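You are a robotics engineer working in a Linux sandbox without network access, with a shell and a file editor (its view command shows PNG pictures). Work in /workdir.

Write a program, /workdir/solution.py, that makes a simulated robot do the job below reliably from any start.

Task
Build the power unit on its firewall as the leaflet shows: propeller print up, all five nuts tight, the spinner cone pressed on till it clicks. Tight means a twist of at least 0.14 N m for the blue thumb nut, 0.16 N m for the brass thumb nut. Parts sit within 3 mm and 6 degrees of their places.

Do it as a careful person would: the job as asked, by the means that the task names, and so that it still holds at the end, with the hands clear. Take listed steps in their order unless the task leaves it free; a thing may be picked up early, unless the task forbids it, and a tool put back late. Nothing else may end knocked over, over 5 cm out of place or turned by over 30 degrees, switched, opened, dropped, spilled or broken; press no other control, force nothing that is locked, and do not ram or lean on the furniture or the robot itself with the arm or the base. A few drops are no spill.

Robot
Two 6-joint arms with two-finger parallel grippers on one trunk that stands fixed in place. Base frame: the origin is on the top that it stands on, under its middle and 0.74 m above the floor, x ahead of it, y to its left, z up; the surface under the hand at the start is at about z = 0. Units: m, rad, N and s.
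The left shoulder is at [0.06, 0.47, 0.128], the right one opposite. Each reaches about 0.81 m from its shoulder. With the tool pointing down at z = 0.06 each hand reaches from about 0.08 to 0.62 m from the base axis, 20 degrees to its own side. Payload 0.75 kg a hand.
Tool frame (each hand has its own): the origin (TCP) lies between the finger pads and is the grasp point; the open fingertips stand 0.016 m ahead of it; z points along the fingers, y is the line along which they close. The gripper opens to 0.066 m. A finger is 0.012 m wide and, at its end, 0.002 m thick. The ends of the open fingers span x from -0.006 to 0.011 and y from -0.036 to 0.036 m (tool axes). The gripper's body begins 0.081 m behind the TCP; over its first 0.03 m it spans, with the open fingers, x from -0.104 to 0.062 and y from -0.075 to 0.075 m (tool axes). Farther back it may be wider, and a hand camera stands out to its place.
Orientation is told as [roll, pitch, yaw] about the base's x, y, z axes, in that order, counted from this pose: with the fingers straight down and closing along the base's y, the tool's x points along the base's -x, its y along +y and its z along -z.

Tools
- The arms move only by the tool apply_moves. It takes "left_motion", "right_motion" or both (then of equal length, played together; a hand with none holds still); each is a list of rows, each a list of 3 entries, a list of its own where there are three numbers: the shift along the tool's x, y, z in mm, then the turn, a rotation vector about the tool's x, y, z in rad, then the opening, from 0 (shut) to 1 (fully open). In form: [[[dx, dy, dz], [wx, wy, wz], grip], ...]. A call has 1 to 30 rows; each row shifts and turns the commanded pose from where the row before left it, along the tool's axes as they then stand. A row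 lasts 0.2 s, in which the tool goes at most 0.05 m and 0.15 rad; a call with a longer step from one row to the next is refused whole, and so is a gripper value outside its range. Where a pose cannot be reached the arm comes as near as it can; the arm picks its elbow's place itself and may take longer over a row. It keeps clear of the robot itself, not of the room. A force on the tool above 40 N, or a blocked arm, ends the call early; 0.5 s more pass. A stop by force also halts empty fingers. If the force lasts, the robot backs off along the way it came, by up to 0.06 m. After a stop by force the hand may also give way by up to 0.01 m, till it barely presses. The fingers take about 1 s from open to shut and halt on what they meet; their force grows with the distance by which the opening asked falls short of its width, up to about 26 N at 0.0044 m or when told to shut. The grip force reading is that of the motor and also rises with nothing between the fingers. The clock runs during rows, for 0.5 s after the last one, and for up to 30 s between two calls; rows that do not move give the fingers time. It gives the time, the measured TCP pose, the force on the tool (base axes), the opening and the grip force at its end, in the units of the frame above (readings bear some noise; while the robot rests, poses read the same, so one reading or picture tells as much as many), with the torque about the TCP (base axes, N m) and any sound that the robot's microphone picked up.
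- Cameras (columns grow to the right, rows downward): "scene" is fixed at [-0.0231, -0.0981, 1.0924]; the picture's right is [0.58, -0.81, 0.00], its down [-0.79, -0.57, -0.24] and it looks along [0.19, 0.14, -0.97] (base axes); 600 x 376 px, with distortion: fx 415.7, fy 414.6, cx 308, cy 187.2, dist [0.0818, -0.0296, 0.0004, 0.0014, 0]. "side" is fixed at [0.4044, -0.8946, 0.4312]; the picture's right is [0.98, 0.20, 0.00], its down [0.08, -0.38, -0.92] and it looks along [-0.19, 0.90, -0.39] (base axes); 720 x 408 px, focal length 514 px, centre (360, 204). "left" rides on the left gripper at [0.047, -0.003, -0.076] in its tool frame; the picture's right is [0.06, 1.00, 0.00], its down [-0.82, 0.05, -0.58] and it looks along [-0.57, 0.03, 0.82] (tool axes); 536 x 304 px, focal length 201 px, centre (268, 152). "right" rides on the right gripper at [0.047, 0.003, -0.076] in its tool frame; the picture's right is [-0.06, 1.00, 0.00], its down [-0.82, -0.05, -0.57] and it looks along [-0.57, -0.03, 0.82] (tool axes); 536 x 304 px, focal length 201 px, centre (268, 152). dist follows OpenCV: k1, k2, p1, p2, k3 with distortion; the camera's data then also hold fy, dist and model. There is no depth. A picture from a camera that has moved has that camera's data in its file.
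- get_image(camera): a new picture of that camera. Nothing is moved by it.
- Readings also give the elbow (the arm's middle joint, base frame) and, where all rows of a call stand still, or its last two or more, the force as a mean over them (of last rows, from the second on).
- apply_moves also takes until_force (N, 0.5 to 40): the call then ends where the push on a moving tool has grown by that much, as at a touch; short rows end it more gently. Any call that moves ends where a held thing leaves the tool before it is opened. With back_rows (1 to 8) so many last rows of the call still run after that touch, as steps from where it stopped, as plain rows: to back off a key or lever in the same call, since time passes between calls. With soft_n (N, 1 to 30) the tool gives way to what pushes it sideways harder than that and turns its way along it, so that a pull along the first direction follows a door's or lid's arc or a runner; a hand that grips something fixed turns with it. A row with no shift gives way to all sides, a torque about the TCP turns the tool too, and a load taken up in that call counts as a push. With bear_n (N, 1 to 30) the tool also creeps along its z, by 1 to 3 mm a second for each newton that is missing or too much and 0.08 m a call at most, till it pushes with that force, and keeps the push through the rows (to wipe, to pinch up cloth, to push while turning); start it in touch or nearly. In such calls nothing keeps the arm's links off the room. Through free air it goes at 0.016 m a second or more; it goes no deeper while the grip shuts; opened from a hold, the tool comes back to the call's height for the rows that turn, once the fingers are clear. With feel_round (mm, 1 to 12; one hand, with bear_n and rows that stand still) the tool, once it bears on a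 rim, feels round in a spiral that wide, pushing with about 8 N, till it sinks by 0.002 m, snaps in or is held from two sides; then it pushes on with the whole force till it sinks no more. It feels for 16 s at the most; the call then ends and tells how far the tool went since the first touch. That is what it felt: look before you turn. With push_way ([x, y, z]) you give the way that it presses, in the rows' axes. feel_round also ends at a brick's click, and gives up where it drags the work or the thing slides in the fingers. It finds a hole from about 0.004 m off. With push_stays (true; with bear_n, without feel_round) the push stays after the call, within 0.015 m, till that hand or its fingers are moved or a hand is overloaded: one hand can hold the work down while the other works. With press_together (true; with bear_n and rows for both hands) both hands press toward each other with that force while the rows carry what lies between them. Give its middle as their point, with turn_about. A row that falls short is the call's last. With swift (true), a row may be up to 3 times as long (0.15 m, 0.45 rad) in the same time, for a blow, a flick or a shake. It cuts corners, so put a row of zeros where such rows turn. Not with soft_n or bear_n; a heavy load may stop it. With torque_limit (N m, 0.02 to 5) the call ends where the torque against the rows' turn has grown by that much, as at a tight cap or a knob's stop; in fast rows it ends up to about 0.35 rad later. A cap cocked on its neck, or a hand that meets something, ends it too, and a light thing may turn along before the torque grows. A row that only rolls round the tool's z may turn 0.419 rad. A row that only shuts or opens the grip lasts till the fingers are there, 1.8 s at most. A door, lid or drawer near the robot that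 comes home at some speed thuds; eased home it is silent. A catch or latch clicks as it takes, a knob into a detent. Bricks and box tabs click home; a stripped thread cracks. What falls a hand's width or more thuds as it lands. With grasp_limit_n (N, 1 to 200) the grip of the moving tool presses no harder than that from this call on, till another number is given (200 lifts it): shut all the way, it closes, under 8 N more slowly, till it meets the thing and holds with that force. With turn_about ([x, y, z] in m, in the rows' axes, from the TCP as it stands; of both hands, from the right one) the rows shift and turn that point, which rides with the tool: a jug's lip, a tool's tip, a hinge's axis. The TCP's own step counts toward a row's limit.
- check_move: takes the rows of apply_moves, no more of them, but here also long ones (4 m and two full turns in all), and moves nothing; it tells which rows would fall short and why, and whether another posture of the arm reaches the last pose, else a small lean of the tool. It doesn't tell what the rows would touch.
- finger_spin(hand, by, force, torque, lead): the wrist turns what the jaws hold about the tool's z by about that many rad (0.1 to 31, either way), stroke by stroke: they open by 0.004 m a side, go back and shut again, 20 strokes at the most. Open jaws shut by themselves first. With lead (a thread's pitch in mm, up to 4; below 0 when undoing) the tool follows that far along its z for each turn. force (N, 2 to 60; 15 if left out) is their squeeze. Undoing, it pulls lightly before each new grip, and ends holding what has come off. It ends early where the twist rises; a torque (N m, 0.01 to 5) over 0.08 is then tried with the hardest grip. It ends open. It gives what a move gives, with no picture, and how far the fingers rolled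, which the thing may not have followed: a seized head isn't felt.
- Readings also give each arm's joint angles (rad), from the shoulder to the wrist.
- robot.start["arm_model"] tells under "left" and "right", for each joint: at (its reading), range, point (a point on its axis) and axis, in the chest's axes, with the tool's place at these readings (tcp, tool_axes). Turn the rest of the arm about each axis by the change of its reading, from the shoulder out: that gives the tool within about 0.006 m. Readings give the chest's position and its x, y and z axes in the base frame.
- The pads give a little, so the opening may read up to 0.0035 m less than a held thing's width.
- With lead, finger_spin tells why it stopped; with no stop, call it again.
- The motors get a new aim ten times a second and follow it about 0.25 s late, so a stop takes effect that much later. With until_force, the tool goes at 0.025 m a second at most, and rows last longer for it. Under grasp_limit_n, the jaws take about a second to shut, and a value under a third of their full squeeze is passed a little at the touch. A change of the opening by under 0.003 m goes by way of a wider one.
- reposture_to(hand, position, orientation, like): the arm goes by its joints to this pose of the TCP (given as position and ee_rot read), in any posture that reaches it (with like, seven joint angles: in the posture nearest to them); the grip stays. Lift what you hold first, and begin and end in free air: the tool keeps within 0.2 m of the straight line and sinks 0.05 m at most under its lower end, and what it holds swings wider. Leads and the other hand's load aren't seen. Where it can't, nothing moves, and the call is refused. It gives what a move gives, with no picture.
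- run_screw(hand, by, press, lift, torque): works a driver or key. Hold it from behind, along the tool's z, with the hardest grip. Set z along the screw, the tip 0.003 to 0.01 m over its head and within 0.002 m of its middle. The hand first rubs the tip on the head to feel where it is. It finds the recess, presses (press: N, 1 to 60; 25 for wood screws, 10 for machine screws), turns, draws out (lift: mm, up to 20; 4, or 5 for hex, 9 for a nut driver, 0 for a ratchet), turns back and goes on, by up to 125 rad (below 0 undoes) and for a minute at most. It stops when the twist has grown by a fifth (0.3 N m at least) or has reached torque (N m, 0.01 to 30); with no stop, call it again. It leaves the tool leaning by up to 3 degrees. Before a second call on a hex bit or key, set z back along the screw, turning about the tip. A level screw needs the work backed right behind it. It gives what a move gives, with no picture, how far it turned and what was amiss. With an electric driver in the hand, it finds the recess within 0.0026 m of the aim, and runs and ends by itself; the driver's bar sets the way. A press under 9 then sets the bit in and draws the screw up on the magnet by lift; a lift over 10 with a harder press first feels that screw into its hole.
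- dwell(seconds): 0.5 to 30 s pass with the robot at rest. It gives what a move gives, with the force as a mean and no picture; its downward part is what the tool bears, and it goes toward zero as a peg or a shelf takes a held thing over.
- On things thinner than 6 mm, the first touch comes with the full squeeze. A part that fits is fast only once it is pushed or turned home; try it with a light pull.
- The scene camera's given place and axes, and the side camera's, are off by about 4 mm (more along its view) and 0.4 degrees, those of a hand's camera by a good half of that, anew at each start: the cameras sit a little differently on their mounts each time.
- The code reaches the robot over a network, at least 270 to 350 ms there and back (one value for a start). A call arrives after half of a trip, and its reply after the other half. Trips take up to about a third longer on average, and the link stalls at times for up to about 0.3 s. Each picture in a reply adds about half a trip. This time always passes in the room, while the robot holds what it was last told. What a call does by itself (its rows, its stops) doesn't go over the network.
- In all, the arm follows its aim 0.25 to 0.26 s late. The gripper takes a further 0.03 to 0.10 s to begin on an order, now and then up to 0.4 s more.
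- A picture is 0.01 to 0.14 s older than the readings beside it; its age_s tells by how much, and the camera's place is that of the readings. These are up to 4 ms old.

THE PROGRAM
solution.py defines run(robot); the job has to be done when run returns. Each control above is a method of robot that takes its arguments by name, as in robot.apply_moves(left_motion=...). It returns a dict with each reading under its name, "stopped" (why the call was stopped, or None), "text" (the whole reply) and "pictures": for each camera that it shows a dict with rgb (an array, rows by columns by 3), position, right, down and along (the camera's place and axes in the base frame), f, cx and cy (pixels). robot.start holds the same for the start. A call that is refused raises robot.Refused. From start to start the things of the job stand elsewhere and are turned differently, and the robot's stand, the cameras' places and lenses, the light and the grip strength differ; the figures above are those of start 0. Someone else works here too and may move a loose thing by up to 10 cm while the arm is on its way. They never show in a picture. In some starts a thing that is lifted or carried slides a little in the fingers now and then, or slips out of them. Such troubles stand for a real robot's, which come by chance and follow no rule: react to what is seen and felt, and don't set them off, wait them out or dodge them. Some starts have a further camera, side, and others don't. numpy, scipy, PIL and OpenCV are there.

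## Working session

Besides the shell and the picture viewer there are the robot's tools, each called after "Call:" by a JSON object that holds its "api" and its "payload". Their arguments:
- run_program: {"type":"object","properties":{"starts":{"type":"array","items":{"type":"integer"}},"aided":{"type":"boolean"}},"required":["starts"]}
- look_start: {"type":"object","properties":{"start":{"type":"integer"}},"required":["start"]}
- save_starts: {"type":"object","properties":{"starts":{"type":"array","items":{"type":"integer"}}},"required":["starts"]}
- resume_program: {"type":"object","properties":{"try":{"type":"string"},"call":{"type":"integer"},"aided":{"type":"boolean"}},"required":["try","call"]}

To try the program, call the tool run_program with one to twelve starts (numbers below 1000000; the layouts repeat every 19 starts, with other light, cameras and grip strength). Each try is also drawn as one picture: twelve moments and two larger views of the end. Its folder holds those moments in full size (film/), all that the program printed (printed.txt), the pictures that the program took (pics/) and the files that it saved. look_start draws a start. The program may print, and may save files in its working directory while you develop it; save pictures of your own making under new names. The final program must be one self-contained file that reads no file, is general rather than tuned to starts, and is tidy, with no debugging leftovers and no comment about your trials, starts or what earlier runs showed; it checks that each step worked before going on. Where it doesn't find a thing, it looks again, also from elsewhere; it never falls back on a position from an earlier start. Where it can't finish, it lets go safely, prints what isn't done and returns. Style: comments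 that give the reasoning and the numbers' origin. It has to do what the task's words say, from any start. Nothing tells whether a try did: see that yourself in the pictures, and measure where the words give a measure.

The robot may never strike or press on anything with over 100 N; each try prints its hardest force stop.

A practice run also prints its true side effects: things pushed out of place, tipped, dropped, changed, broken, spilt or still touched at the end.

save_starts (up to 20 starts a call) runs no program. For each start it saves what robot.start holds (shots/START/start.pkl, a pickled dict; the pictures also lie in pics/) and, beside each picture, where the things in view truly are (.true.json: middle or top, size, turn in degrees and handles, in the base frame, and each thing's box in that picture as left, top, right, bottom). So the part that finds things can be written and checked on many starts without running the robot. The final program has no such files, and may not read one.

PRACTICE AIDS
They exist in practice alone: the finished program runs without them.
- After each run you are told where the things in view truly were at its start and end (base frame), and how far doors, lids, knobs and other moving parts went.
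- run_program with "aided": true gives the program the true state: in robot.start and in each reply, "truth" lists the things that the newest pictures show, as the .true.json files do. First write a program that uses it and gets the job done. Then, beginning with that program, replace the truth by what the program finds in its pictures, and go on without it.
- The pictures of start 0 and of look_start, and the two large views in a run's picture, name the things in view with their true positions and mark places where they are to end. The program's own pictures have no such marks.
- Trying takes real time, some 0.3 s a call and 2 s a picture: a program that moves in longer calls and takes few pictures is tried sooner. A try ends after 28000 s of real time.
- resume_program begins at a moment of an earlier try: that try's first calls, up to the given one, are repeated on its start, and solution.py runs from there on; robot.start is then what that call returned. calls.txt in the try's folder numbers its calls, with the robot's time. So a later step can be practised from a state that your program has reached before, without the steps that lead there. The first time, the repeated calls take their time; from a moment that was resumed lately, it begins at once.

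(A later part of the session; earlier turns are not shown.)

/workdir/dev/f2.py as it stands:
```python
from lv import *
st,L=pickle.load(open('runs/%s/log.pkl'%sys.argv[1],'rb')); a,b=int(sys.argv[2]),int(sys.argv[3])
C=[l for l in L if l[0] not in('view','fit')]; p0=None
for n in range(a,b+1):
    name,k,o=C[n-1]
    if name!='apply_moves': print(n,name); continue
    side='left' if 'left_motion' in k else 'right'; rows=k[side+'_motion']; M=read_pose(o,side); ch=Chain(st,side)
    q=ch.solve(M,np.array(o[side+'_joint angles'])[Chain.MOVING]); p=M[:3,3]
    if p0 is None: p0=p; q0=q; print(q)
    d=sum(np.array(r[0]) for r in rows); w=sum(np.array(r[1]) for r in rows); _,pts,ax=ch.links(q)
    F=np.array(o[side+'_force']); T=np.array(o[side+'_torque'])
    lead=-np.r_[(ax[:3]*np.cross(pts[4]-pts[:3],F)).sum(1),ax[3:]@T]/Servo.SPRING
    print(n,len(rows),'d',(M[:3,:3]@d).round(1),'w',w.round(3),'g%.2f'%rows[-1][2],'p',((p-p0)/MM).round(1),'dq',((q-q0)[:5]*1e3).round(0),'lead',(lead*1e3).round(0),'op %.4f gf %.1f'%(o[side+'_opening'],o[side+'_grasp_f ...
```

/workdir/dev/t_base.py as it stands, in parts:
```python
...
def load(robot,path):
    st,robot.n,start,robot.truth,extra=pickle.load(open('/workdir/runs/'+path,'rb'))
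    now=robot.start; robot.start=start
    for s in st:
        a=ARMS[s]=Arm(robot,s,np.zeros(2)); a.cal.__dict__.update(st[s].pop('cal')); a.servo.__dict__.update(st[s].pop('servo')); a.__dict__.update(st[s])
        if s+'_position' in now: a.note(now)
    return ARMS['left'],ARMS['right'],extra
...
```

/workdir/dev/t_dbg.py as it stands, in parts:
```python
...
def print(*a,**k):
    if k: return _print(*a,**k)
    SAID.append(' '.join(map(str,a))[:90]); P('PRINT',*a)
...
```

View /workdir/runs/020_start134/film.png

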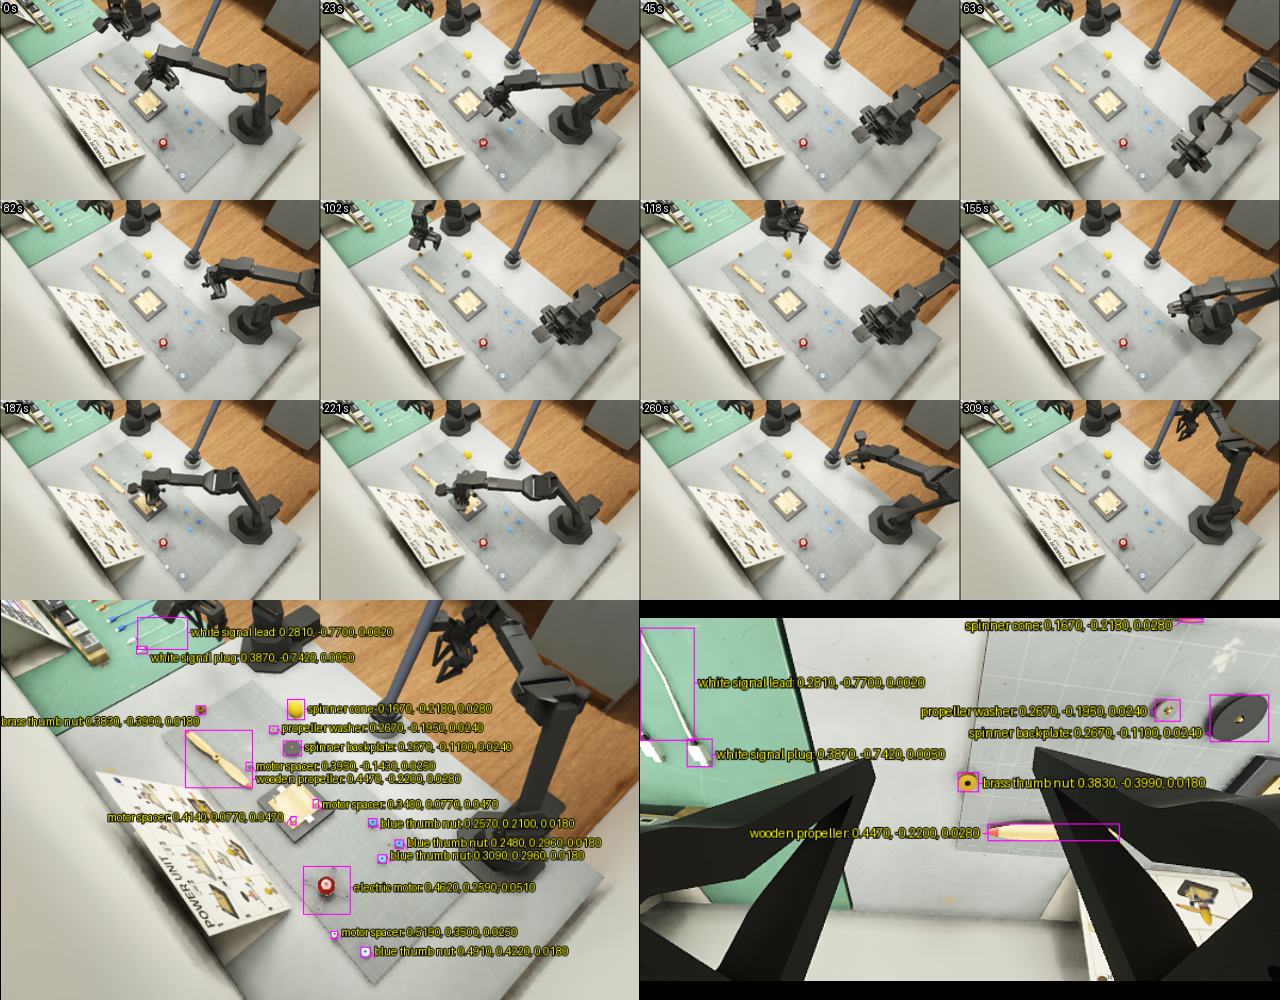

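```bash
cd /workdir && timeout 60 python3 dev/f2.py 020_start134 128 135 2>&1 | cut -c1-900 | head -60; cat src/h_plan.py
```

```text
[ 2.26  0.11  1.72 -0.05  1.31  1.18]
128 14 d [-25.2  62.9   0.3] w [0.01 0.   1.05] g1.00 p [0. 0. 0.] dq [0. 0. 0. 0. 0.] lead [  1. -19.   6.   0.  -2.   0.] op 0.0660 gf 0.1 
129 get_image
130 10 d [  10.7 -102.6  -10.9] w [-0.03  0.01  0.52] g1.00 p [ 41.4 -93.2  -0.1] dq [-208.  190. -266.   -1.   81.] lead [-0. 15. -3.  0. -3. -1.] op 0.0660 gf 0.0 
131 get_image
132 15 d [  3.6 -46.4  43.3] w [-0.24 -0.4  -1.05] g1.00 p [  33.4 -137.4   20.8] dq [ -74.  345. -510. -403.  220.] lead [ -2.  -3. -11.   0.  -0.  15.] op 0.0660 gf 0.0 
133 30 d [ 280.3 -185.8  290.5] w [ 0.03  0.53 -2.85] g1.00 p [  33.4 -137.7   21.1] dq [ -74.  346. -512. -404.  221.] lead [-3.  6. -7. -0.  0. 12.] op 0.0660 gf 0.1 
134 30 d [ 280.2 -186.1  291.1] w [ 0.03  0.54 -2.84] g1.00 p [  33.3 -137.8   21.2] dq [ -74.  346. -512. -406.  220.] lead [-1.  1. -8.  0.  0.  9.] op 0.0660 gf 0.1 
Traceback (most recent call last):
  File "/workdir/dev/f2.py", line 5, in <module>
    name,k,o=C[n-1]
             ~^^^^^
IndexError: list index out of range
# ------------------------------------------------------------------------------------------------
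# Planning a carry: which arm takes a part, from which side and at what lean, and where it goes.
# The hand always comes down and goes up straight, with its fingers closing along a level line.
# ------------------------------------------------------------------------------------------------
# A tool pose in which the fingers take or leave a part, and the joints high above it.
Stance = namedtuple("Stance", "cost M high")
# hold: the tool in the part's frame; goal: the part's pose where it is left.
Carry = namedtuple("Carry", "cost arm hold pick put goal")
YAWS = np.arange(24) * 15 * DEG
LEANS = np.arange(-45, 61, 3.75) * DEG       # beyond these the hand's body would lie on the table
NUT_GRIP = np.array([0, 0, PINCH[2]])        # a nut that is to be turned sits on the last joint's axis
NUT_PLAY = 0.005                             # any wider open, and rolling fingers would brush the motor
TOUCH = 0.0015                               # fingertips that must go lower than this are set on the floor


def spread(kind, leaving=False):
    """The opening with which the fingers come to a part, or leave it."""
    return min(kind.width + (0.012 if leaving else 0.018), OPEN)


def fingertips(kind, M):
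    """How high the fingers' lowest points are above the floor when they hold a part."""
    tips = apply(M, np.vstack([finger_points(kind.width, side) for side in (1, -1)]))
    return (tips[:, 2] - floor_at(tips)).min()


def pinching(kind, P, yaw, lean):
    """The tool's pose that pinches a part, a little higher up if the fingertips would meet the floor."""
    M = hand_pose(apply(P, kind.pinch * EZ), yaw, lean) @ pose(-PINCH)
    return raised(M, np.clip(min(0.002, kind.height / 4) - fingertips(kind, M), 0, 0.004))


def pin_top(kind):
    return STUD_TOP if kind in (SPACER, MOTOR, BLUE_NUT) else SHAFT_TOP


class Planner:
    """Plans for one part among all the others. With slack, the fingers may come so much too near to
    loose parts, and push them aside a little."""

    def __init__(self, cell, part, slack=0.0):
        self.arms, self.part, self.kind, self.slack = cell.arms, part, part.kind, slack
        self.solids = np.vstack([cell.fixed] + [ball_solids(other.balls - [0, 0, 0, 0 if other.fitted else slack])
                                                for other in cell.parts if other is not part])
        self.standing = self.solids[2:]      # all but the table and the board
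        self.balls = [hand_balls(spread(part.kind, leaving)) for leaving in (False, True)]
        # A reversible part may stand on either end.
        self.ends = [part.pose] + [part.pose @ pose(self.kind.height * EZ, turn(np.pi * EX))] * self.kind.reversible

    def stance(self, arm, M, P, leaving, top=0.0):
        """None if the arm can't do M and the way up from it, till hand and part P are clear of top."""
        if not 0.17 < length(apply(M, WRIST) - arm.shoulder) < arm.span:
            return None
        balls = placed(M, self.balls[leaving])
        # The margin may shrink by 1 mm here, and vanish where the fingertips are meant to touch the floor.
        if clearance(balls + [0, 0, 0.002 * (fingertips(self.kind, M) < TOUCH), 0], self.solids) < -0.001 - self.slack / 3:
            return None
        lowest = min((balls[:, 2] - balls[:, 3]).min(), apply(P, self.kind.points)[:, 2].min())
        rise = max(HIGH - lowest, top + 0.016 - P[2, 3], 0.02)
        q = arm.joints(M)
        high = None if q is None else arm.joints(raised(M, rise), q)
        if high is None:
            return None
        gap = min(clearance(balls + [0, 0, dz, 0], self.solids) for dz in (0.008, 0.03))
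        gap = min(gap, body_clearance(arm, q, self.balls[leaving], self.solids),
                  arm_clearance(arm, high, self.balls[leaving], self.solids))
        if gap < -0.0005:
            return None
        return Stance(0.5 * (strain(q) + strain(high)) + 250 * max(0.006 - gap, 0), M, high)

    def direct(self, goal, most_lean):
        """The best carry that takes an upright part to its goal on a pin, or None."""
        kind, P, best = self.kind, min(self.ends, key=tilt_of), None
        if tilt_of(P) > 3 * DEG:
            return None
        # The propeller's blades and the cone's slots leave two sides to hold them by.
        yaws = [0, np.pi] if kind.symmetry == 2 else YAWS
        for lean in np.array([0, 6, -6, 12, -12, 18, -18, 24, -24, 30, -30, 36]) * DEG:
            leaning = 4 * abs(lean)
            if abs(lean) > most_lean or best and best.cost < leaning + 0.2:
                break
            for arm in self.arms:
                puts = [(yaw, self.stance(arm, pinching(kind, goal, bearing(goal[:3, 0]) + yaw, lean), goal, True, pin_top(kind)))
                        for yaw in yaws]
                puts = [(yaw, put) for yaw, put in puts if put]
                for yaw in yaws if puts else ():
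                    pick = self.stance(arm, pinching(kind, P, bearing(P[:3, 0]) + yaw, lean), P, False)
                    for other, put in puts if pick else ():
                        cost = leaning + pick.cost + 1.5 * put.cost
                        if abs(wrap((other - yaw) * kind.symmetry)) < 1e-6 and (not best or cost < best.cost):
                            best = Carry(cost, arm, inverse(P) @ pick.M, pick, put, goal @ pose(R=turn((other - yaw) * EZ)))
        return best

    def over_nut(self):
        """The arm and the stance for turning a nut on its thread: upright if at all possible. A hand that
        has to lean for reach must not lean over the motor, which its fingers would meet as they roll."""
        def room(M):
            return min(clearance(placed(M @ pose(R=turn(angle * EZ)), balls), self.solids) for angle in YAWS)

        P, balls = self.part.pose, hand_balls(self.kind.width + NUT_PLAY)
        point = apply(P, self.kind.pinch * EZ)
        enough, cramped = room(hand_pose(point, 0) @ pose(-NUT_GRIP)) - 0.0012, []
        for lean in np.array([0, 2, 4, 5.5, 7, 9, 12]) * DEG:
            options = [(arm, stance) for arm in self.arms for yaw in YAWS
                       if (stance := self.stance(arm, hand_pose(point, yaw, lean) @ pose(-NUT_GRIP), P, True))]
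            for arm, stance in sorted(options, key=lambda option: option[1].cost):
                if room(stance.M) > enough:
                    return arm, stance
            cramped += options
        if not cramped:
            raise Hopeless(f"no hand can stand over a {self.kind.name}")
        return max(cramped, key=lambda option: room(option[1].M))

    def spots(self, arm, taker):
        """Level places with room round them, the handiest for both arms first."""
        radius, places = min(self.kind.radius, 0.06), []
        for xy in np.mgrid[-0.3:0.13:0.025, -0.45:0.46:0.025].reshape(2, -1).T:
            floors = floor_at(np.r_[xy, 0] + ring(radius + 0.012, 0, 8))
            far = np.array([length(xy - hand.shoulder[:2]) for hand in (arm, taker)])
            if np.ptp(floors) == 0 and floors[0] <= BOARD_TOP and far.max() < 0.66:
                gap = clearance(np.array([[*xy, floors[0] + z, radius] for z in (0.01, 0.07)]), self.standing)
                if gap > 0.012:
                    awkward = (np.maximum(far - [0.5, 0.48], 0) + np.maximum(0.27 - far, 0)).sum()
                    places.append((15 * awkward + 40 * max(0.045 - gap, 0) + length(xy - self.part.middle[:2]), *xy, floors[0]))
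        return [np.array(place[1:]) for place in sorted(places)[:30:3]]

    def picks(self, arm):
        """For each tilt that the part would have under an upright hand: the best way to take it."""
        best = {}
        for P in self.ends:
            axis = P[:3, 2]
            for yaw in YAWS + bearing(axis if tilt_of(P) % np.pi > 0.02 else P[:3, 0]):
                askew = abs(axis @ heading(yaw + np.pi / 2))
                along_blades = self.kind is not PROPELLER or abs(P[:3, 0] @ heading(yaw)) > 0.98
                for lean in LEANS[::2] if askew < 0.37 and along_blades else ():
                    M = pinching(self.kind, P, yaw, lean)
                    pick = self.stance(arm, M, P, False)
                    if not pick and self.kind.height > 0.01 and 3 * DEG < tilt_of(P) < 177 * DEG:
                        pick = self.stance(arm, raised(M, 0.0025), P, False)      # clear of what it leans on
                    key = round(wrap(lean + np.arctan2(axis @ heading(yaw), axis[2])) / (7.5 * DEG))
                    if pick and (cost := pick.cost + 1.5 * abs(lean) + 8 * askew) < best.get(key, [np.inf])[0]:
                        best[key] = cost, arm, pick, inverse(P) @ pick.M
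        return list(best.values())

    def righting(self, P):
        """The cost of taking the part, lying at P, with the hand leaning far towards its top."""
        stances = [self.stance(arm, pinching(self.kind, P, bearing(P[:3, 2]) + yaw, lean * DEG), P, False)
                   for arm in self.arms for yaw, lean in ((np.pi, 37.5), (0, -37.5))]
        return min([6] + [stance.cost / 2 for stance in stances if stance])

    def aside(self, goal, picks=None):
        """The best carry that stands the part upright on a free spot, from where the arm that is best
        placed for the goal can take it. If it can't be turned that far, it is left lying there.
        Picks are given for a part that is in the fingers already, and must be put down in any case."""
        kind, options = self.kind, []
        taker = min(self.arms, key=lambda arm: length(goal[:3, 3] - arm.shoulder))
        # It falls upright while its pinched point is over its foot; half of that angle is used.
        tolerance = 0.55 * np.arctan2(length(kind.points[kind.points[:, 2] < 0.001, :2]).max(), max(kind.pinch, kind.radius / 2))
        for cost, arm, pick, hold in picks or sum(map(self.picks, self.arms), []):
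            for lean in LEANS:
                tilt = tilt_of(hand_pose(np.zeros(3), 0, lean) @ inverse(hold))
                rest = min([0, *kind.resting], key=lambda rest: abs(tilt - rest * DEG))
                off = abs(tilt - rest * DEG)
                if picks or off < (8 * DEG if rest else tolerance):
                    options.append((cost + 1.5 * abs(lean) + 2 * off / tolerance + rest / 12 + 0.5 * (arm is not taker),
                                    arm, pick, hold, lean, rest))
        spots = {arm: self.spots(arm, taker) or self.spots(arm, arm) for arm in self.arms}
        best, refused = None, set()
        for cost, arm, pick, hold, lean, rest in sorted(options, key=lambda option: option[0])[:200]:
            if best and best.cost < cost + 0.6:
                break
            before = best
            for rank, spot in enumerate(() if (arm, lean) in refused else spots[arm]):
                for yaw in YAWS[::2]:
                    P = on_floor(kind, spot, hand_pose(spot, yaw, lean)[:3, :3] @ hold[:3, :3].T, spot[2])
                    # Fingers that reach below a thin part's foot meet the floor first.
                    P = raised(P, max(0.0008 - fingertips(kind, P @ hold), 0))
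                    put = self.stance(arm, P @ hold, P, True)
                    total = cost + put.cost + 0.1 * rank if put else np.inf
                    if total < (best.cost if best else np.inf) and clearance(placed(P, kind.balls), self.standing) > 0.008:
                        total += self.righting(P) if rest else 0
                        best = best if best and best.cost < total else Carry(total, arm, hold, pick, put, P)
                if best is not before and rank >= 1 and (not rest or best.cost < cost + 4):
                    break
            if best is None and abs(lean) > 30 * DEG:
                refused.add((arm, lean))
        return best
```

```bash
cd /workdir && cat src/i_job.py
```

```text
# ------------------------------------------------------------------------------------------------
# The job.
# ------------------------------------------------------------------------------------------------
# The leaflet's steps. foot: the height down to which a part slides. For a nut also the height at
# which it is seated, its thread's pitch, and the twist (N m) that the task asks for.
Step = namedtuple("Step", "kind foot seat pitch twist", defaults=(None, None, None))
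LEAFLET = [Step(SPACER, PLY_TOP), Step(MOTOR, 0.059), Step(BLUE_NUT, 0.068, 0.063, 0.0008, 0.14),
           Step(BACKPLATE, 0.103), Step(PROPELLER, 0.107), Step(WASHER, 0.118),
           Step(BRASS_NUT, 0.129, 0.121, 0.00125, 0.16), Step(CONE, 0.107)]
STROKE = 2.8     # the last joint turns about 3 rad either way


def doubt(kind, P, tool, shift, slide, pivot):
    """The covariance of a held part's pose: it is centred between the pads, known within shift along
    them, and may have slid down and pivoted about the line along which they close."""
    across = tool[:3, 1]
    lever = apply(P, kind.middle[:3, 3]) - apply(tool, PINCH)
    along_pads = np.eye(3) - np.outer(across, across)
    ways = [np.r_[slide * along_pads[2], 0, 0, 0], pivot * np.r_[np.cross(across, lever), across],
            np.r_[0, 0, 0, (DEG + pivot) * P[:3, 2]]]
    cov = np.diag([0.2 * MM] * 3 + [0.3 * DEG] * 3) ** 2 + sum(np.outer(way, way) for way in ways)
    cov[:3, :3] += shift ** 2 * along_pads
    return cov


class Job:
    def __init__(self, robot):
        self.cell = Cell(robot)
        self.done = []

    # ---- Taking and leaving a part ----

    def check_hold(self, kind):
        # The pads give, so the opening reads about 1.5 mm less than the part's width.
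        if not -0.0035 - kind.taper < self.cell.working.opening + 0.0015 - kind.width < 0.0035:
            raise Trouble(f"the fingers don't hold the {kind.name}")

    def take(self, part, carry):
        cell, arm, kind = self.cell, carry.arm, part.kind
        part.pose = carry.pick.M @ inverse(carry.hold)
        cell.travel(arm, carry.pick.high, spread(kind))
        arm.line(raised(carry.pick.M, min(0.03, arm.tool[2, 3] - carry.pick.M[2, 3])))
        fit = fit_part(kind, part.pose, np.diag([0.001, 0.001, 0.0003, DEG, DEG, DEG]) ** 2, [cell.look(arm)], (0.002, 0, 0))
        if fit.shares.max(initial=1 - len(fit.shares)) < 0.2:
            raise Trouble(f"the {kind.name} has been moved")
        target = apply(carry.pick.M, PINCH)
        arm.glide(PINCH, target + 0.006 * EZ, step=0.008)
        arm.settle(PINCH, target, 0.001, 0.0012)
        if fingertips(kind, carry.pick.M) < TOUCH:
            arm.bear(1, 0.002)       # a thin part that lies flat is taken with the fingertips on the floor
        arm.set_grip(0)
        self.check_hold(kind)
        # The pads centre the part and set its axis along them.
        H = inverse(arm.tool) @ part.pose @ pose(kind.pinch * EZ)
        H = nudged(H, np.r_[0, -H[1, 3], 0, swing(H[:3, 2], unit(H[:3, 2] * [1, 0, 1]))])
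        cell.held = part, H @ pose(-kind.pinch * EZ)
        arm.servo.add_load(kind.weight)
        cell.withdraw()
        self.check_hold(kind)

    def let_go(self):
        cell, arm = self.cell, self.cell.working
        part, H = cell.held
        part.pose, cell.held = arm.tool @ H, None
        arm.servo.add_load(-part.kind.weight)
        arm.set_grip(spread(part.kind, leaving=True))
        cell.withdraw()

    def free_hand(self):
        """Opens the working hand's fingers a little, if they are shut, and takes it up into free air."""
        arm = self.cell.working
        if arm and arm.grip == 0:
            arm.set_grip(max(arm.opening + 0.008, 0.02))
        if arm:
            self.cell.withdraw()

    def gauge(self):
        """Measures how the part sits in the fingers. Gives its pose in the tool frame as the arm's
        readings have it, which takes in what error is left in them here."""
        cell, arm = self.cell, self.cell.working
        part, H = cell.held
        view = cell.look(arm)
        P = view.tool @ H
        fit, slid = (fit_part(part.kind, P, doubt(part.kind, P, view.tool, *spreads), [view], reaches, halo=0.7)
                     for spreads, reaches in [((0.0004, 0.001, 0.5 * DEG), (0.002, 0, 0)),
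                                              ((0.001, 0.005, 8 * DEG), (0.008, 0.004, 0.002, 0, 0))])
        if slid.merit > 1.15 * fit.merit + 2:
            fit = slid
        if fit.shares.max(initial=0) > 0.3:
            P = fit.pose
        cell.held = part, inverse(view.tool) @ P
        return inverse(arm.tool) @ P

    def put_down(self, carry):
        """Sets the held part on the free spot that the carry ends at."""
        cell, arm = self.cell, carry.arm
        cell.travel(arm, carry.put.high)
        part, H = cell.held[0], self.gauge()
        lowest = apply(carry.put.M @ H, part.kind.points)[:, 2].min()
        M = raised(carry.put.M, max(apply(carry.goal, part.kind.points)[:, 2].min() - lowest, -0.001))
        arm.line(raised(M, 0.015))
        arm.glide(PINCH, apply(M, PINCH) + 0.003 * EZ)
        arm.bear(2, 0.008)
        self.let_go()
        part.pose = raised(part.pose, floor_at(part.middle) - apply(part.pose, part.kind.points)[:, 2].min())

    # ---- Putting a part on its pin ----

    def thread(self, carry):
        """Lowers the held part over its pin till it bears on its seat. If it stands on the pin's end
        instead, it is measured anew, and then aimed a little to one side after another."""
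        cell, arm = self.cell, carry.arm
        kind = cell.held[0].kind
        top = pin_top(kind)
        cell.travel(arm, carry.put.high)
        for aside in np.vstack([np.zeros((2, 3)), ring(0.0012, 0, 4)]):
            self.check_hold(kind)
            H = self.gauge()
            goal = cell.stand @ carry.goal
            foot, xy = H[:3, 3], (goal[:3, 3] + aside)[:2]
            if tilt_of(arm.tool @ H) > 15 * DEG:
                raise Trouble(f"the {kind.name} has turned in the fingers")
            arm.line(pose([*xy, top + 0.011], goal[:3, :3]) @ inverse(H))
            # Going on downward keeps each joint on the same side of its friction.
            for above in (0.007, 0.004, 0.003, 0.003, 0.003):
                at = apply(arm.tool, foot)
                if length(at[:2] - xy) < 0.0004 and at[2] < top + 0.0055:
                    break
                arm.glide(foot, np.r_[xy, np.clip(at[2] - 0.001, top + 0.002, top + above)])
            arm.glide(foot, np.r_[xy, top - 0.006], free=False)
            if self.press_home(kind, foot, goal):
                return
            cell.withdraw()
        raise Trouble(f"the {kind.name} does not go on")

    def press_home(self, kind, foot, goal):
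        """Tells whether the part, which has just been led on to its pin, has gone all the way down."""
        def left():
            return apply(arm.tool, foot)[2] - goal[2, 3]

        arm, entered = self.cell.working, pin_top(kind) - 0.003 - goal[2, 3]
        if left() > entered:
            arm.bear(3, 0.006)
            if left() > entered:
                return False
        arm.heard = ""
        if left() > 0.012:
            arm.glide(foot, goal[:3, 3] + 0.005 * EZ, free=False)
        if kind is CONE:
            # It has play on its seat and snaps only near the middle. A harder push would tilt the hand.
            for newtons, options in [(6, {}), (8, {"feel_round": 5}), (15, {})]:
                arm.bear(newtons, left() + 0.003, **options)
                if "snap" in arm.heard or "click" in arm.heard:
                    return True
            return False
        for newtons in (2, 6):
            arm.bear(newtons, left() + 0.003)
            # Fingertips that reach below a thin part's foot may meet what it goes on first.
            if left() < 0.002 + max(0.0045 - kind.pinch, 0):
                self.check_hold(kind)
                return True
        return False

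    def on_pin(self, part):
        """Looks at a part that should be on its pin. Gives its pose, turned as it is seen there, or None."""
        cov = np.diag([0.0006, 0.0006, 0.003, DEG, DEG, 3 * DEG]) ** 2
        cell = self.cell
        views = [cell.look(cell.working)]
        for more in (2, 0):
            P = cell.stand @ part.pose
            fit = fit_part(part.kind.on_pin, P, cov, views, (0.004, 0.002, 0, 0), halo=0.7)
            if fit.shares.max(initial=0) > 0.4 and length(difference(fit.pose, P)[:2]) < 0.002:
                return part.pose @ pose(R=turn(difference(fit.pose, P)[5] * EZ))
            views += [view for _ in range(more) for view in cell.visit(part.middle, 0.2, part)]
        return None

    def plan(self, part, goal, moves):
        """The next carry for a part, and whether it ends on the pin. A steep lean is precise enough
        for a pin only as a last resort, so for its first two moves the part is rather handed on."""
        planners = [Planner(self.cell, part, slack) for slack in (0, 0.003, 0.007)]
        for planner in planners[:moves] if moves > 1 else ():
            if carry := planner.direct(goal, 40 * DEG):
                return carry, True
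        for planner in planners:
            if carry := planner.direct(goal, 26 * DEG):
                return carry, True
            if carry := planner.aside(goal):
                return carry, False
            if carry := planner.direct(goal, 40 * DEG):
                return carry, True
        raise Trouble(f"no hand can take the {part.kind.name} where it lies")

    def fit(self, part, goal):
        """Brings a part to its goal: by way of free spots if it has to be set upright or handed on."""
        cell, moves, mishaps, upset = self.cell, 0, 0, False
        while mishaps < 7 and moves < 8:
            try:
                if upset and self.recover(goal):
                    return
                upset = False
                cell.inspect(part)
                carry, final = self.plan(part, goal, moves)
                self.take(part, carry)
                if not final:
                    self.put_down(carry)
                    moves += 1
                    continue
                self.thread(carry)
                self.let_go()
                while part.kind is CONE and "pop" in carry.arm.heard and mishaps < 7:
                    mishaps += 1     # it has come off its catch, and sits loosely in its place
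                    self.take(part, carry._replace(pick=carry.put._replace(M=cell.stand @ carry.put.M)))
                    self.thread(carry)
                    self.let_go()
                # It was felt going home. If it doesn't show there, it must not show nearby either.
                part.pose = carry.goal
                seen = self.on_pin(part)
                if seen is not None or not cell.hunt(part, goal[:3, 3], surveys=0):
                    part.pose, part.fitted = carry.goal if seen is None else seen, True
                    return
                mishaps += 1
            except Trouble as trouble:
                print(f"{trouble}; trying again")
                mishaps, upset = mishaps + 1, True
        raise Hopeless(f"the {part.kind.name} could not be put on")

    def recover(self, goal):
        """Gets the working hand back up into free air, empty. Tells whether the part that it held has
        slid on to its goal by itself."""
        cell, arm = self.cell, self.cell.working
        if not cell.held:
            self.free_hand()
            return False
        part, H = cell.held
        part.pose = arm.tool @ H
        if arm.opening > 0.005:
            cell.withdraw()
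            carry = Planner(cell, part).aside(goal, [(0, arm, None, inverse(H))])
            if not carry:
                raise Hopeless(f"there is no place to put the {part.kind.name} down")
            self.put_down(carry)
            return False
        cell.held, fell_from = None, part.middle
        arm.servo.add_load(-part.kind.weight)
        cell.withdraw()
        if cell.hunt(part, fell_from, surveys=0) or length((fell_from - goal[:3, 3])[:2]) > 0.02:
            return False
        part.pose = goal
        part.pose = self.on_pin(part)
        part.fitted = part.pose is not None
        return part.fitted

    # ---- Tightening a nut ----

    def regrip(self, nut, point, angle):
        """Opens the fingers, rolls the last joint back to an angle, and shuts them with the nut at a
        point of the tool frame. The arm drifts as it rolls, so it is centred before and after."""
        cell, arm = self.cell, self.cell.working
        target = apply(cell.stand @ nut.pose, (nut.kind.pinch + 0.001) * EZ)
        arm.set_grip(nut.kind.width + NUT_PLAY)
        arm.rest_at(NUT_GRIP, target, 0.0015, 0.002)
        if not arm.roll(angle - arm.rolled, torque_limit=0.2):
            raise Trouble(f"the fingers have caught beside a {nut.kind.name}")
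        arm.rest_at(point, target, 0.001, 0.0013)
        arm.set_grip(0)
        self.check_hold(nut.kind)

    def tighten(self, nut, step):
        """Turns a stiff nut on in small steps, reading the twist. Tells whether it is tight, or else
        runs freely. The reading holds 0.02 N m of the wrist's friction and as much noise; the pads
        slip at 0.2 to 0.3 N m, so they can't strip the thread."""
        arm, most = self.cell.working, 0.0
        # Slipping pads squeeze the nut out along the tool's x. So it is held in their middle, and with
        # the tool's x along the arm, whose friction then resists; and each grip is a short one.
        for angle in (-0.3, -0.6, 0.0):
            self.regrip(nut, PINCH, angle)
            start, twist = arm.tool, 0.0
            for _ in range(12):
                arm.roll(0.06, step=0.04)
                most, twist = max(most, (twist + arm.twist) / 2), arm.twist
                if most > step.twist + 0.1 or length(difference(arm.tool, start)[:2]) > 0.003:
                    break
            if not 0.08 < most < step.twist + 0.055:
                break
        if 0.08 < most < step.twist + 0.03:
            raise Trouble(f"the fingers slip on a {nut.kind.name}")
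        return most > 0.08

    def spin_down(self, nut, step):
        """Turns a nut, stroke by stroke, till it is tight; its pose follows the thread."""
        cell = self.cell
        arm, stance = Planner(cell, nut).over_nut()
        cell.travel(arm, stance.high, spread(nut.kind, leaving=True))
        arm.line(raised(cell.stand @ stance.M, 0.015))
        cell.look(arm)
        target = apply(cell.stand @ stance.M, NUT_GRIP)
        arm.glide(NUT_GRIP, target + 0.005 * EZ)
        arm.settle(NUT_GRIP, target + 0.001 * EZ, 0.001, 0.0015)
        per_radian, gripped = step.pitch / (2 * np.pi), False
        for _ in range(30):
            if not gripped or arm.rolled > STROKE - 0.3:
                self.regrip(nut, NUT_GRIP, -STROKE)
            # A fast stroke stops 0.35 rad late, so the last 2.3 rad are made in short and slow ones.
            before, ahead = arm.rolled, (nut.pose[2, 3] - step.seat) / per_radian - 2.3
            angle, pace = (ahead, 0.41) if ahead > 0.3 else (1.0, 0.11)
            gripped = arm.roll(min(angle, STROKE - before), pace, torque_limit=0.12) and arm.twist < 0.11
            nut.pose[2, 3] = max(nut.pose[2, 3] - (arm.rolled - before) * per_radian, step.seat)
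            if not gripped and self.tighten(nut, step):
                arm.set_grip(nut.kind.width + 0.006)
                cell.withdraw()
                return
        raise Trouble(f"a {nut.kind.name} does not get tight")

    def screw(self, nut, step):
        cell = self.cell
        xy = STUDS[length(STUDS - nut.pose[:2, 3]).argmin()] if nut.kind is BLUE_NUT else np.zeros(2)
        nut.pose = pose([*xy, step.foot])
        for attempt in range(6):
            try:
                if attempt:
                    self.free_hand()
                    cell.check_stand()
                self.spin_down(nut, step)
                cell.check_stand()
                # Stiffness well short of the thread's end may be a caught finger: it is tried twice more.
                if nut.pose[2, 3] < step.seat + 0.7 * step.pitch or attempt >= 2:
                    return
                print(f"a {nut.kind.name} is stiff too early; trying again")
            except Trouble as trouble:
                print(f"{trouble}; trying again")
        raise Hopeless(f"a {nut.kind.name} could not be tightened")

    # ---- The whole ----

    def do(self, step):
        def leftness(point):
            return np.subtract(*(length((point - arm.shoulder)[:2]) for arm in reversed(cell.arms)))

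        cell, kind = self.cell, step.kind
        parts = [part for part in cell.parts if part.kind is kind]
        # The leaflet shows the blades across the stand, and the cone's slots go over the blades.
        yaw = {PROPELLER: np.pi / 2, CONE: bearing(self.part(PROPELLER).pose[:3, 0]) if kind is CONE else 0}.get(kind, 0)
        goals = [pose([*xy, step.foot], turn(yaw * EZ)) for xy in (STUDS if kind.count == 4 else [(0, 0)])]
        # The part that lies farthest to the left goes on the stud that is farthest to the left.
        for goal in sorted(goals, key=lambda goal: -leftness(goal[:3, 3])):
            self.fit(max((part for part in parts if not part.fitted),
                         key=lambda part: -1 if part.pose is None else leftness(part.middle)), goal)
        for nut in sorted(parts, key=lambda nut: leftness(nut.middle)) if step.pitch else ():
            self.screw(nut, step)
        self.done.append(step)

    def part(self, kind):
        return next(part for part in self.cell.parts if part.kind is kind)

    def build(self):
        cell = self.cell
        views = cell.calibrate()
        for _ in range(2):
            views += cell.survey()
            cell.refresh(views)
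            if all(part.pose is not None for part in cell.parts):
                break
        for step in LEAFLET:
            self.do(step)

    def leave(self):
        """Lets go of whatever is still held, low over what lies below it, and takes the hands away."""
        cell, arm = self.cell, self.cell.working
        for _ in range(3):
            try:
                if cell.held and arm.opening > 0.005:
                    for _ in range(2):
                        arm.bear(3, 0.075)
                    self.let_go()
                cell.held = None
                self.free_hand()
                return cell.park()
            except Trouble as trouble:
                print(f"{trouble}; trying again")


def run(robot):
    job = Job(robot)
    try:
        job.build()
    except (Trouble, Hopeless) as trouble:
        print(f"Stopped: {trouble}.")
    job.leave()
    left = [step.kind.name for step in LEAFLET if step not in job.done]
    print("Not done: " + ", ".join(left) + "." if left else "The power unit is built.")
```

```bash
cd /workdir && cat src/f_parts.py
```

```text
# ------------------------------------------------------------------------------------------------
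# The parts. Each has its frame at the middle of its foot, with z along its hole; sizes are in mm.
# In a picture a part is a few convex pieces, whose outlines show as steps in one feature image.
# ------------------------------------------------------------------------------------------------
# step: inside less outside, for a plain edge (signed unless either is set; 0 for a piece that only
# hides others). face: 0 for a body; 1 or -1 for a mark that shows from above its top or below its
# foot; GLINT for the bright streak along a metal part that lies on its side.
Piece = namedtuple("Piece", "points feature step face either hole", defaults=(0, False, False))
GLINT = 2
# A patch that gives a part away: above this level in a feature, so many mm^2 large, so high up.
Clue = namedtuple("Clue", "feature level least most height")


def lathe(*profile, at=(0, 0), n=24):
    return MM * (np.vstack([ring(radius, z, n) for radius, z in profile]) + [*at, 0])


def ball_ring(count, radius, z, size):
    return MM * np.c_[ring(radius, z, count), np.full(count, size)]


def holes(radius, top):
    return [Piece(lathe((radius, z), n=16), "light", -0.4, face, hole=True) for z, face in ((top, 1), (0, -1))]


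@dataclass(eq=False)
class Kind:
    name: str
    count: int
    pieces: list
    clues: list
    balls: np.ndarray        # its bulk, for keeping clear of it
    pinch: float             # how high above its foot the fingers hold it
    width: float             # its width there
    symmetry: int = 0        # it looks the same so many times in a turn; 0 if round
    resting: tuple = ()      # the tilts (degrees), other than upright, in which it lies on a level floor
    leaning: tuple = ()      # about those in which it leans on something, such as the board's edge
    reversible: bool = False
    weight: float = 0.0      # N, where it matters to the arm
    taper: float = 0.0       # how much narrower it may be where the fingers hold it after a slide

    def __post_init__(self):
        self.points = np.vstack([piece.points for piece in self.pieces])
        self.radius, self.height = length(self.points[:, :2]).max(), self.points[:, 2].max()
        self.middle = pose(self.height / 2 * EZ)

    @cached_property
    def on_pin(self):
        """The same with a stud or the shaft in its hole, which then doesn't look black."""
        return replace(self, pieces=[piece for piece in self.pieces if not piece.hole])


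def _spacer():
    pieces = [Piece(lathe((6.5, 0), (6.5, 25)), "light", 0.15, either=True), *holes(2.3, 25)]
    pieces += [Piece(lathe((6.5, z)), "light", 0.15, face, True) for z, face in ((25, 1), (0, -1))]
    pieces += [Piece(lathe((2, 0), (2, 25), n=8), "light", 0.3, GLINT)]
    return Kind("spacer", 4, pieces, [Clue("pit", 0.45, 4, 70, 25), Clue("gleam", 0.3, 30, 250, 10)],
                np.vstack([ball_ring(1, 0, z, 7.5) for z in (5, 12.5, 20)]), 0.015, 0.013, resting=(90,), reversible=True)


def _nut(name, count, radius, collar, hole, feature, step):
    # Coloured edges show about 0.4 mm inside their true place.
    pieces = [Piece(lathe((radius - 0.5, 3.8), (radius - 0.5, 11.7)), feature, step), *holes(hole, 11.7),
              Piece(lathe((collar, 0), (collar, 3.8)), feature, step)]
    pieces += [Piece(lathe((r, z)), "light", 0.2, face, True)
               for r, z, face in ((radius - 0.2, 11.7, 1), (radius - 0.2, 3.8, -1), (collar, 0, -1))]
    return Kind(name, count, pieces, [Clue(feature, step, 0.8 * radius ** 2, 9 * radius ** 2, 8)],
                ball_ring(8, radius - 5, 6.5, 6), 0.008, 2 * radius * MM, resting=(90, 180), leaning=(40, 140))


def _motor():
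    pieces = [Piece(lathe((20.5, 32.6), (20.5, 34.8), (12, 43)), "red", 0.25, 1),
              Piece(lathe((20.5, 4), (20.5, 33)), "light", 0), Piece(lathe((4, 43), (4, 78), n=8), "light", 0)]
    pieces += [Piece(lathe((8, 0), (8, 3.2), at=xy / MM, n=16), "light", -0.2) for xy in STUDS]
    bar = MM * np.array([[x, y, z] for x in (-52, 52) for y in (-6.1, 6.1) for z in (0, 3.2)])
    pieces += [Piece(bar @ turn(side * np.pi / 4 * EZ), "light", -0.2) for side in (1, -1)]
    arms = [placed(pose(R=turn(np.pi / 4 * EZ)), ball_ring(4, radius, 0, 8)) for radius in (28, 40, 53)]
    balls = [ball_ring(6, 9, 22, 13), ball_ring(1, 0, 33, 14)] + [ball_ring(1, 0, z, 5) for z in (50, 58, 66, 74)]
    return Kind("motor", 1, pieces, [Clue("red", 0.35, 400, 3000, 35)], np.vstack(arms + balls), 0.026, 0.042, 4,
                leaning=(12,), weight=2.3)


def _disc(name, radius, thickness, step, either, clues):
    balls = [ball_ring(int(r), r, thickness - 4, 4) for r in np.arange(radius - 3, 4, -7)]
    pieces = [Piece(lathe((radius, 0), (radius, thickness), n=36), "light", step, either=either)]
    return Kind(name, 1, pieces, clues, np.vstack(balls), thickness / 2 * MM, 2 * radius * MM,
                leaning=(15,), reversible=True)


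def _propeller():
    # Along a blade: the distance from the hub, the half width, and how far the twist lifts one edge.
    blade = np.array([[11, 6.7, 1], [30, 9.9, 2.6], [50, 12.7, 2.6], [75, 13.9, 1.7], [105, 12, 1.2],
                      [124, 8.9, 1], [135, 4.6, 1], [141, 0.5, 0]])
    edges = MM * np.array([[x, side * y, 5.5 + side * lift] for x, y, lift in blade for side in (1, -1)])
    pieces = [Piece(edges * [side, side, 1], "blue", -0.08) for side in (1, -1)]
    pieces += [Piece(lathe((11.3, 0), (11.3, 11)), "blue", -0.08), *holes(3.7, 11)]
    x = np.arange(-135, 136, 9)
    balls = MM * np.c_[x, 0 * x, np.full(len(x), 5.5), np.interp(abs(x), *blade.T[:2]).clip(8)]
    return Kind("propeller", 1, pieces, [Clue("yellow", 0.08, 3000, 8000, 6)], balls, 0.006, 0.022, 2, leaning=(8,))


def _cone():
    profile = [(24.4, 0), (23.5, 12), (21.6, 22), (18.7, 30), (15.3, 38), (11.2, 45), (6.7, 51), (1.5, 54)]
    # A slot for the blades, 24 wide and 12 high, runs through its foot along x and leaves two skirts.
    skirt = MM * np.array([[r * np.sin(a), r * np.cos(a), z] for r, z in profile[:2]
                           for a in np.linspace(-1, 1, 9) * np.arccos(12 / r)])
    pieces = [Piece(lathe(*profile[1:]), "yellow", 0.25)]
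    pieces += [Piece(skirt * [1, side, 1], "yellow", 0.25) for side in (1, -1)]
    balls = [ball_ring(10, 18, 7, 8), ball_ring(1, 0, 20, 23), ball_ring(1, 0, 44, 13)]
    return Kind("cone", 1, pieces, [Clue("yellow", 0.45, 900, 4500, 22)], np.vstack(balls), 0.016, 0.048, 2,
                resting=(118,), leaning=(20,), taper=0.005)


SPACER, MOTOR, PROPELLER, CONE = _spacer(), _motor(), _propeller(), _cone()
BLUE_NUT = _nut("blue nut", 4, 10, 6.5, 2.2, "blue", 0.2)
BRASS_NUT = _nut("brass nut", 1, 12.5, 7.8, 3.8, "yellow", 0.14)
BACKPLATE = _disc("backplate", 25.5, 4, -0.2, False, [Clue("dark", 0.15, 1200, 3200, 3)])
WASHER = _disc("washer", 11, 3, 0.12, True, [Clue("gleam", 0.15, 60, 500, 3), Clue("pit", 0.2, 15, 120, 3)])
KINDS = [MOTOR, CONE, PROPELLER, BLUE_NUT, BACKPLATE, BRASS_NUT, WASHER, SPACER]      # the plainest to see first


@dataclass(eq=False)
class Part:
    kind: Kind
    pose: np.ndarray = None      # None while its place is unknown
    fitted: bool = False         # it sits in its place in the unit

    @property
    def middle(self):
        return apply(self.pose, self.kind.middle[:3, 3])

    @property
    def balls(self):
        return np.zeros((0, 4)) if self.pose is None else placed(self.pose, self.kind.balls)


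def outline(kind, P, view):
    """Where the part's edges would show at the pose P. For each piece that shows: the piece, points
    along its outline (part frame), their pixels, and the outward normals there."""
    eye = apply(inverse(P), view.C[:3, 3])
    hulls = []
    for piece in kind.pieces:
        if abs(P[2, 2]) < 0.5 if piece.face == GLINT else piece.face * (unit(eye - piece.points[0])[2] - 0.3 * piece.face) >= 0:
            uv = view.project(apply(P, piece.points))
            order = cv2.convexHull(uv.astype(np.float32), returnPoints=False).ravel()
            order = np.r_[order, order[0]]
            sides = np.diff(uv[order], axis=0)
            hulls.append((piece, piece.points[order], uv[order], unit(sides[:, ::-1] * [1, -1]), length(sides)))
    for piece, points, uv, normals, sides in hulls:
        if piece.step and len(sides) > 2:
            ends = np.r_[0, np.cumsum(sides)]
            count = int(np.clip(ends[-1] / 2.5, 12, 60))
            i, t = np.divmod(np.interp((np.arange(count) + 0.5) / count * ends[-1], ends, np.arange(len(ends))), 1)
            i = i.astype(int)
            points = points[i] + t[:, None] * (points[i + 1] - points[i])
            at, normals = view.project(apply(P, points)), normals[i]
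            keep = view.shows(at + 1.5 * normals) & view.shows(at - 1.5 * normals)
            for other, _, corners, out, _ in hulls:
                if other is not piece and other.face == piece.face == 0:
                    keep &= ((at + normals) @ out.T - (corners[:-1] * out).sum(1)).max(1) > 0
            if keep.any():
                yield piece, points[keep], at[keep], normals[keep]


# merit: edge points found less a share of those missed; shares: the share found, for each view that
# has the part in sight.
Fit = namedtuple("Fit", "pose merit shares")


def fit_part(kind, prior, cov, views, reaches=(0.004, 0.002, 0, 0), guess=None, halo=0.001):
    """Fits a part to the edges in the views, given a prior pose with the covariance of the shift and
    turn of its middle. Edges are sought within each of the reaches (m) in turn, 1.5 px at least.
    Its outline may show too large or small by about halo (px), which mustn't be taken for distance."""
    start, firmness = prior @ kind.middle, np.diag(np.r_[np.zeros(6), halo ** -2])
    firmness[:6, :6] = np.linalg.inv(cov)
    M, swell = start if guess is None else guess @ kind.middle, 0.0
    for reach in reaches:
        P = M @ inverse(kind.middle)
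        rows, merit, shares = [np.zeros((0, 10))], 0.0, []
        for view in views:
            span = max(1.5, reach * view.f / length(M[:3, 3] - view.C[:3, 3]))
            offsets = np.arange(-np.ceil(span) - 1.5, np.ceil(span) + 1.6, 0.5)
            found = []
            for piece, points, uv, normals in outline(kind, P, view):
                swells = np.full(len(uv), float(piece.face == 0))
                grid = uv[:, None] + (offsets + swell * swells[:, None])[..., None] * normals[:, None]
                profiles = sample(view.features[piece.feature], grid)
                steps = (profiles[:, :-4] - profiles[:, 4:]) / piece.step
                error, height = peaks((abs(steps) if piece.either else steps) / (1 + (offsets[2:-2] / span) ** 2 / 4), offsets[2:-2])
                strength = np.clip(height, 0, 1)
                world = apply(P, points)
                local = (world - view.C[:3, 3]) @ view.C[:3, :3]
                slope = np.c_[normals, -(normals * local[:, :2]).sum(1) / local[:, 2]] * view.f / local[:, 2:] @ view.C[:3, :3].T
                rows.append(np.c_[slope, np.cross(world - M[:3, 3], slope), swells, error, strength ** 2, np.full(len(uv), span)])
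                found.append(strength * np.exp(-error ** 2))
            found = np.concatenate(found + [[]])
            if len(found) >= 10:
                merit += max((found - 0.3).sum(), 0)
                shares.append(found.mean())
        J, (error, weight, span) = np.vstack(rows)[:, :7], np.vstack(rows)[:, 7:].T
        step = np.zeros(7)
        for _ in range(3):
            # 1 px of noise a point, as neighbours err alike, and next to no say for those far off.
            W = weight / (1 + ((J @ step - error) / (0.7 * span)) ** 2) ** 2
            H = J.T @ (J * W[:, None]) + firmness
            step = np.linalg.solve(H, J.T @ (W * error) - firmness @ np.r_[difference(M, start), swell])
        M, swell = nudged(M, step[:6]), swell + step[6]
    return Fit(M @ inverse(kind.middle), merit, np.array(shares))


def tilt_of(P):
    return np.arccos(np.clip(P[2, 2], -1, 1))


def on_floor(kind, xy, R, floor):
    """The pose in which a part with the axes R has its middle over xy and touches a level floor."""
    return pose(np.r_[xy[:2] - (R @ kind.middle[:3, 3])[:2], floor - (kind.points @ R[2]).min()], R)


LEVEL = np.diag([0.01, 0.01, 0.00012, 0.2 * DEG, 0.2 * DEG, 0.5]) ** 2     # of a part that stands flat
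LOOSE = np.diag([0.01, 0.01, 0.004, 0.3, 0.3, 0.5]) ** 2


def best_fit(kind, guesses, views):
    """The best fit from several (pose, covariance). Only the likeliest few are seen through."""
    wide = min(0.004 + 0.15 * kind.radius, 0.012)
    rough = [(fit_part(kind, P, cov, views, (wide, wide / 2, 0.002)), P, cov) for P, cov in guesses]
    rough.sort(key=lambda item: -item[0].merit)
    return max((fit_part(kind, P, cov, views, (0.003, 0.002, 0, 0), fit.pose) for fit, P, cov in rough[:3]),
               key=lambda fit: fit.merit)


def streak(P, view):
    """How much brighter than its sides and ends the glint along a lying spacer is (log of the light)."""
    side = unit(np.cross(P[:3, 2], P[:3, 3] - view.C[:3, 3]))
    line = apply(P, np.outer(np.r_[-6, 3:23:3, 31] * MM, EZ))
    light = sample(view.features["light"], view.project(line + np.arange(-9, 10)[:, None, None] * MM * side))
    along, beyond = light[:, 1:-1], light[5:-5, [0, -1]].max(1)
    return np.minimum(np.median(along[5:-5] - np.maximum(along[:-10], along[10:]), axis=1), along[5:-5].mean(1) - beyond).max()


def recognise(kind, xy, views):
    """How a part of this kind lies near xy, if there is one. It counts as lying on the level unless
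    leaning explains the pictures clearly better."""
    floors = set(floor_at(np.r_[xy[:2], 0] + np.vstack([ring(0, 0, 1), ring(0.009, 0, 8)])))
    steps = int(kind.radius / 0.009) + 3
    spins = [turn(2 * np.pi / kind.symmetry * k / steps * EZ) for k in range(steps)] if kind.symmetry else [np.eye(3)]

    def attitudes(tilt):
        ways = [0] if tilt == 180 else range(0, 180 if kind.reversible and tilt == 90 else 360, 30 if kind.reversible else 45)
        return [turn(way * DEG * EZ) @ turn(tilt * DEG * EY) @ R for way in ways for R in spins[::2]]

    def rolling(R):
        return LEVEL + np.outer(*[np.r_[0, 0, 0, 0.5 * R[:, 2]]] * 2) + np.diag([0, 0, 0.0004, DEG, DEG, 0]) ** 2 * (abs(R[2, 2]) < 0.9)

    best = best_fit(kind, [(on_floor(kind, xy, R, z), LEVEL) for z in floors for R in spins], views)
    if kind.resting:
        other = best_fit(kind, [(on_floor(kind, xy, R, z), rolling(R)) for z in floors
                                for tilt in kind.resting for R in attitudes(tilt)], views)
        best = max(best, other, key=lambda fit: fit.merit)
    # A thin disc shows its tilt too poorly for that, unless there is a ledge under it to lean on.
    ledge = np.ptp(floor_at(np.r_[xy[:2], 0] + ring(kind.radius + 0.003, 0, 12))) > 0
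    if kind.leaning and REST_TOP not in floors and (ledge or kind.height > 0.005):
        other = best_fit(kind, [(best.pose, LOOSE)] + [(on_floor(kind, xy, R, min(floors)), LOOSE)
                                                       for tilt in kind.leaning for R in attitudes(tilt)], views)
        if other.merit > 1.1 * best.merit + 2 and other.pose[:3, 2] @ best.pose[:3, 2] < np.cos(4 * DEG):
            best = other
    if kind is SPACER and abs(best.pose[2, 2]) < 0.5 and views:
        # Its sides mirror the table and hardly show, which the glint makes up for.
        best = best._replace(shares=best.shares + np.clip(np.mean([streak(best.pose, view) for view in views]), 0, 0.3))
    return best


SURE = 0.58      # parts that are there show 0.6 to 0.95 of their edges; other things 0.5 at most


def sureness(fit):
    """The share of its edges found in the better half of the views; others may be blocked."""
    return np.sort(fit.shares)[len(fit.shares) // 2 - (len(fit.shares) == 2):].mean() if len(fit.shares) else 0.0


def clue_places(kind, views):
    """Places at which the views show a clue to this kind of part, the most steadily seen first."""
    places = []
    for view in views:
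        for clue in kind.clues:
            mask = (view.features[clue.feature] > clue.level) & (view.hidden == 0)
            _, _, stats, middles = cv2.connectedComponentsWithStats(mask.astype(np.uint8))
            points = view.on_plane(middles[1:], clue.height * MM)
            for floor in (BOARD_TOP, BASE_TOP, PLY_TOP):
                higher = view.on_plane(middles[1:], floor + clue.height * MM)
                points = np.where(floor_at(higher)[:, None] >= floor, higher, points)
            sight = points - view.C[:3, 3]
            depth = sight @ view.C[:3, 2]
            area = stats[1:, 4] * (depth / view.f / MM) ** 2 * depth / length(sight)
            keep = (area > clue.least) & (area < clue.most) & (length(sight) < 0.42) & (unit(sight)[:, 2] < -0.5)
            places += list(points[keep & (points[:, :2] > WORK_AREA[0]).all(1) & (points[:, :2] < WORK_AREA[1]).all(1), :2])
    places, groups = np.array(places).reshape(-1, 2), []
    near = length(places[:, None] - places) < 0.005 + 0.3 * kind.radius
    while near.any():
        group = near[near.sum(1).argmax()].copy()
        groups.append(np.r_[np.median(places[group], axis=0), BOARD_TOP, group.sum()])
        near[group], near[:, group] = False, False
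    groups = np.array(groups).reshape(-1, 4)
    chances = sum(view.shows(view.project(groups[:, :3])) & (length(groups[:, :3] - view.C[:3, 3]) < 0.42) for view in views)
    return [group[:2] for group in groups[np.argsort(-groups[:, 3] / (chances + 2))]]


def best_views(views, point, count=4):
    """The views that have a point in plain sight: near ones first, and from different sides."""
    def cost(view):
        sight = point - view.C[:3, 3]
        return length(sight) * (2 + unit(sight)[2] + sum(max(unit(sight) @ way - 0.85, 0) * 3 for way in ways))

    left = [view for view in views if (point - view.C[:3, 3]) @ view.C[:3, 2] > 0.03
            and length(point - view.C[:3, 3]) < 0.45 and view.shows(view.project(point + ring(0.004, 0, 4)), 4).all()]
    chosen, ways = [], []
    while left and len(chosen) < count:
        chosen.append(min(left, key=cost))
        left.remove(chosen[-1])
        ways.append(unit(point - chosen[-1].C[:3, 3]))
    return chosen
```

```bash
cd /workdir && ls shots | head -50 | tr '\n' ' '; ls shots/0; python3 - <<'E'
import json,glob,numpy as np
rows=[]
for d in sorted(glob.glob('shots/*'),key=lambda s:int(s.split('/')[1])):
    fs=glob.glob(d+'/**/*.true.json',recursive=True)
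    seen={}
    for f in fs:
        j=json.load(open(f))
        items=j if isinstance(j,list) else j.get('things',j)
        for it in items:
            p=it.get('middle') or it.get('top')
            seen[(it['name'],tuple(np.round(p,3)))]=p
    k=[(n,p) for (n,_),p in seen.items() if any(w in n for w in('spacer','nut','motor','spinner','propeller'))]
    P=np.array([p for n,p in k])
    print(d,len(k),'x %.3f..%.3f y %.3f..%.3f'%(P[:,0].min(),P[:,0].max(),P[:,1].min(),P[:,1].max()), k[P[:,0].argmin()])
E
```

```text
0 1 10 11 12 13 14 15 16 17 18 2 3 4 5 6 7 8 9 pics
start.pklTraceback (most recent call last):
  File "<stdin>", line 11, in <module>
    return _wrapfunc(a, 'round', decimals=decimals, out=out)
    return _wrapit(obj, method, *args, **kwds)
    result = getattr(arr, method)(*args, **kwds)
TypeError: unsupported operand type(s) for *: 'NoneType' and 'float'
```

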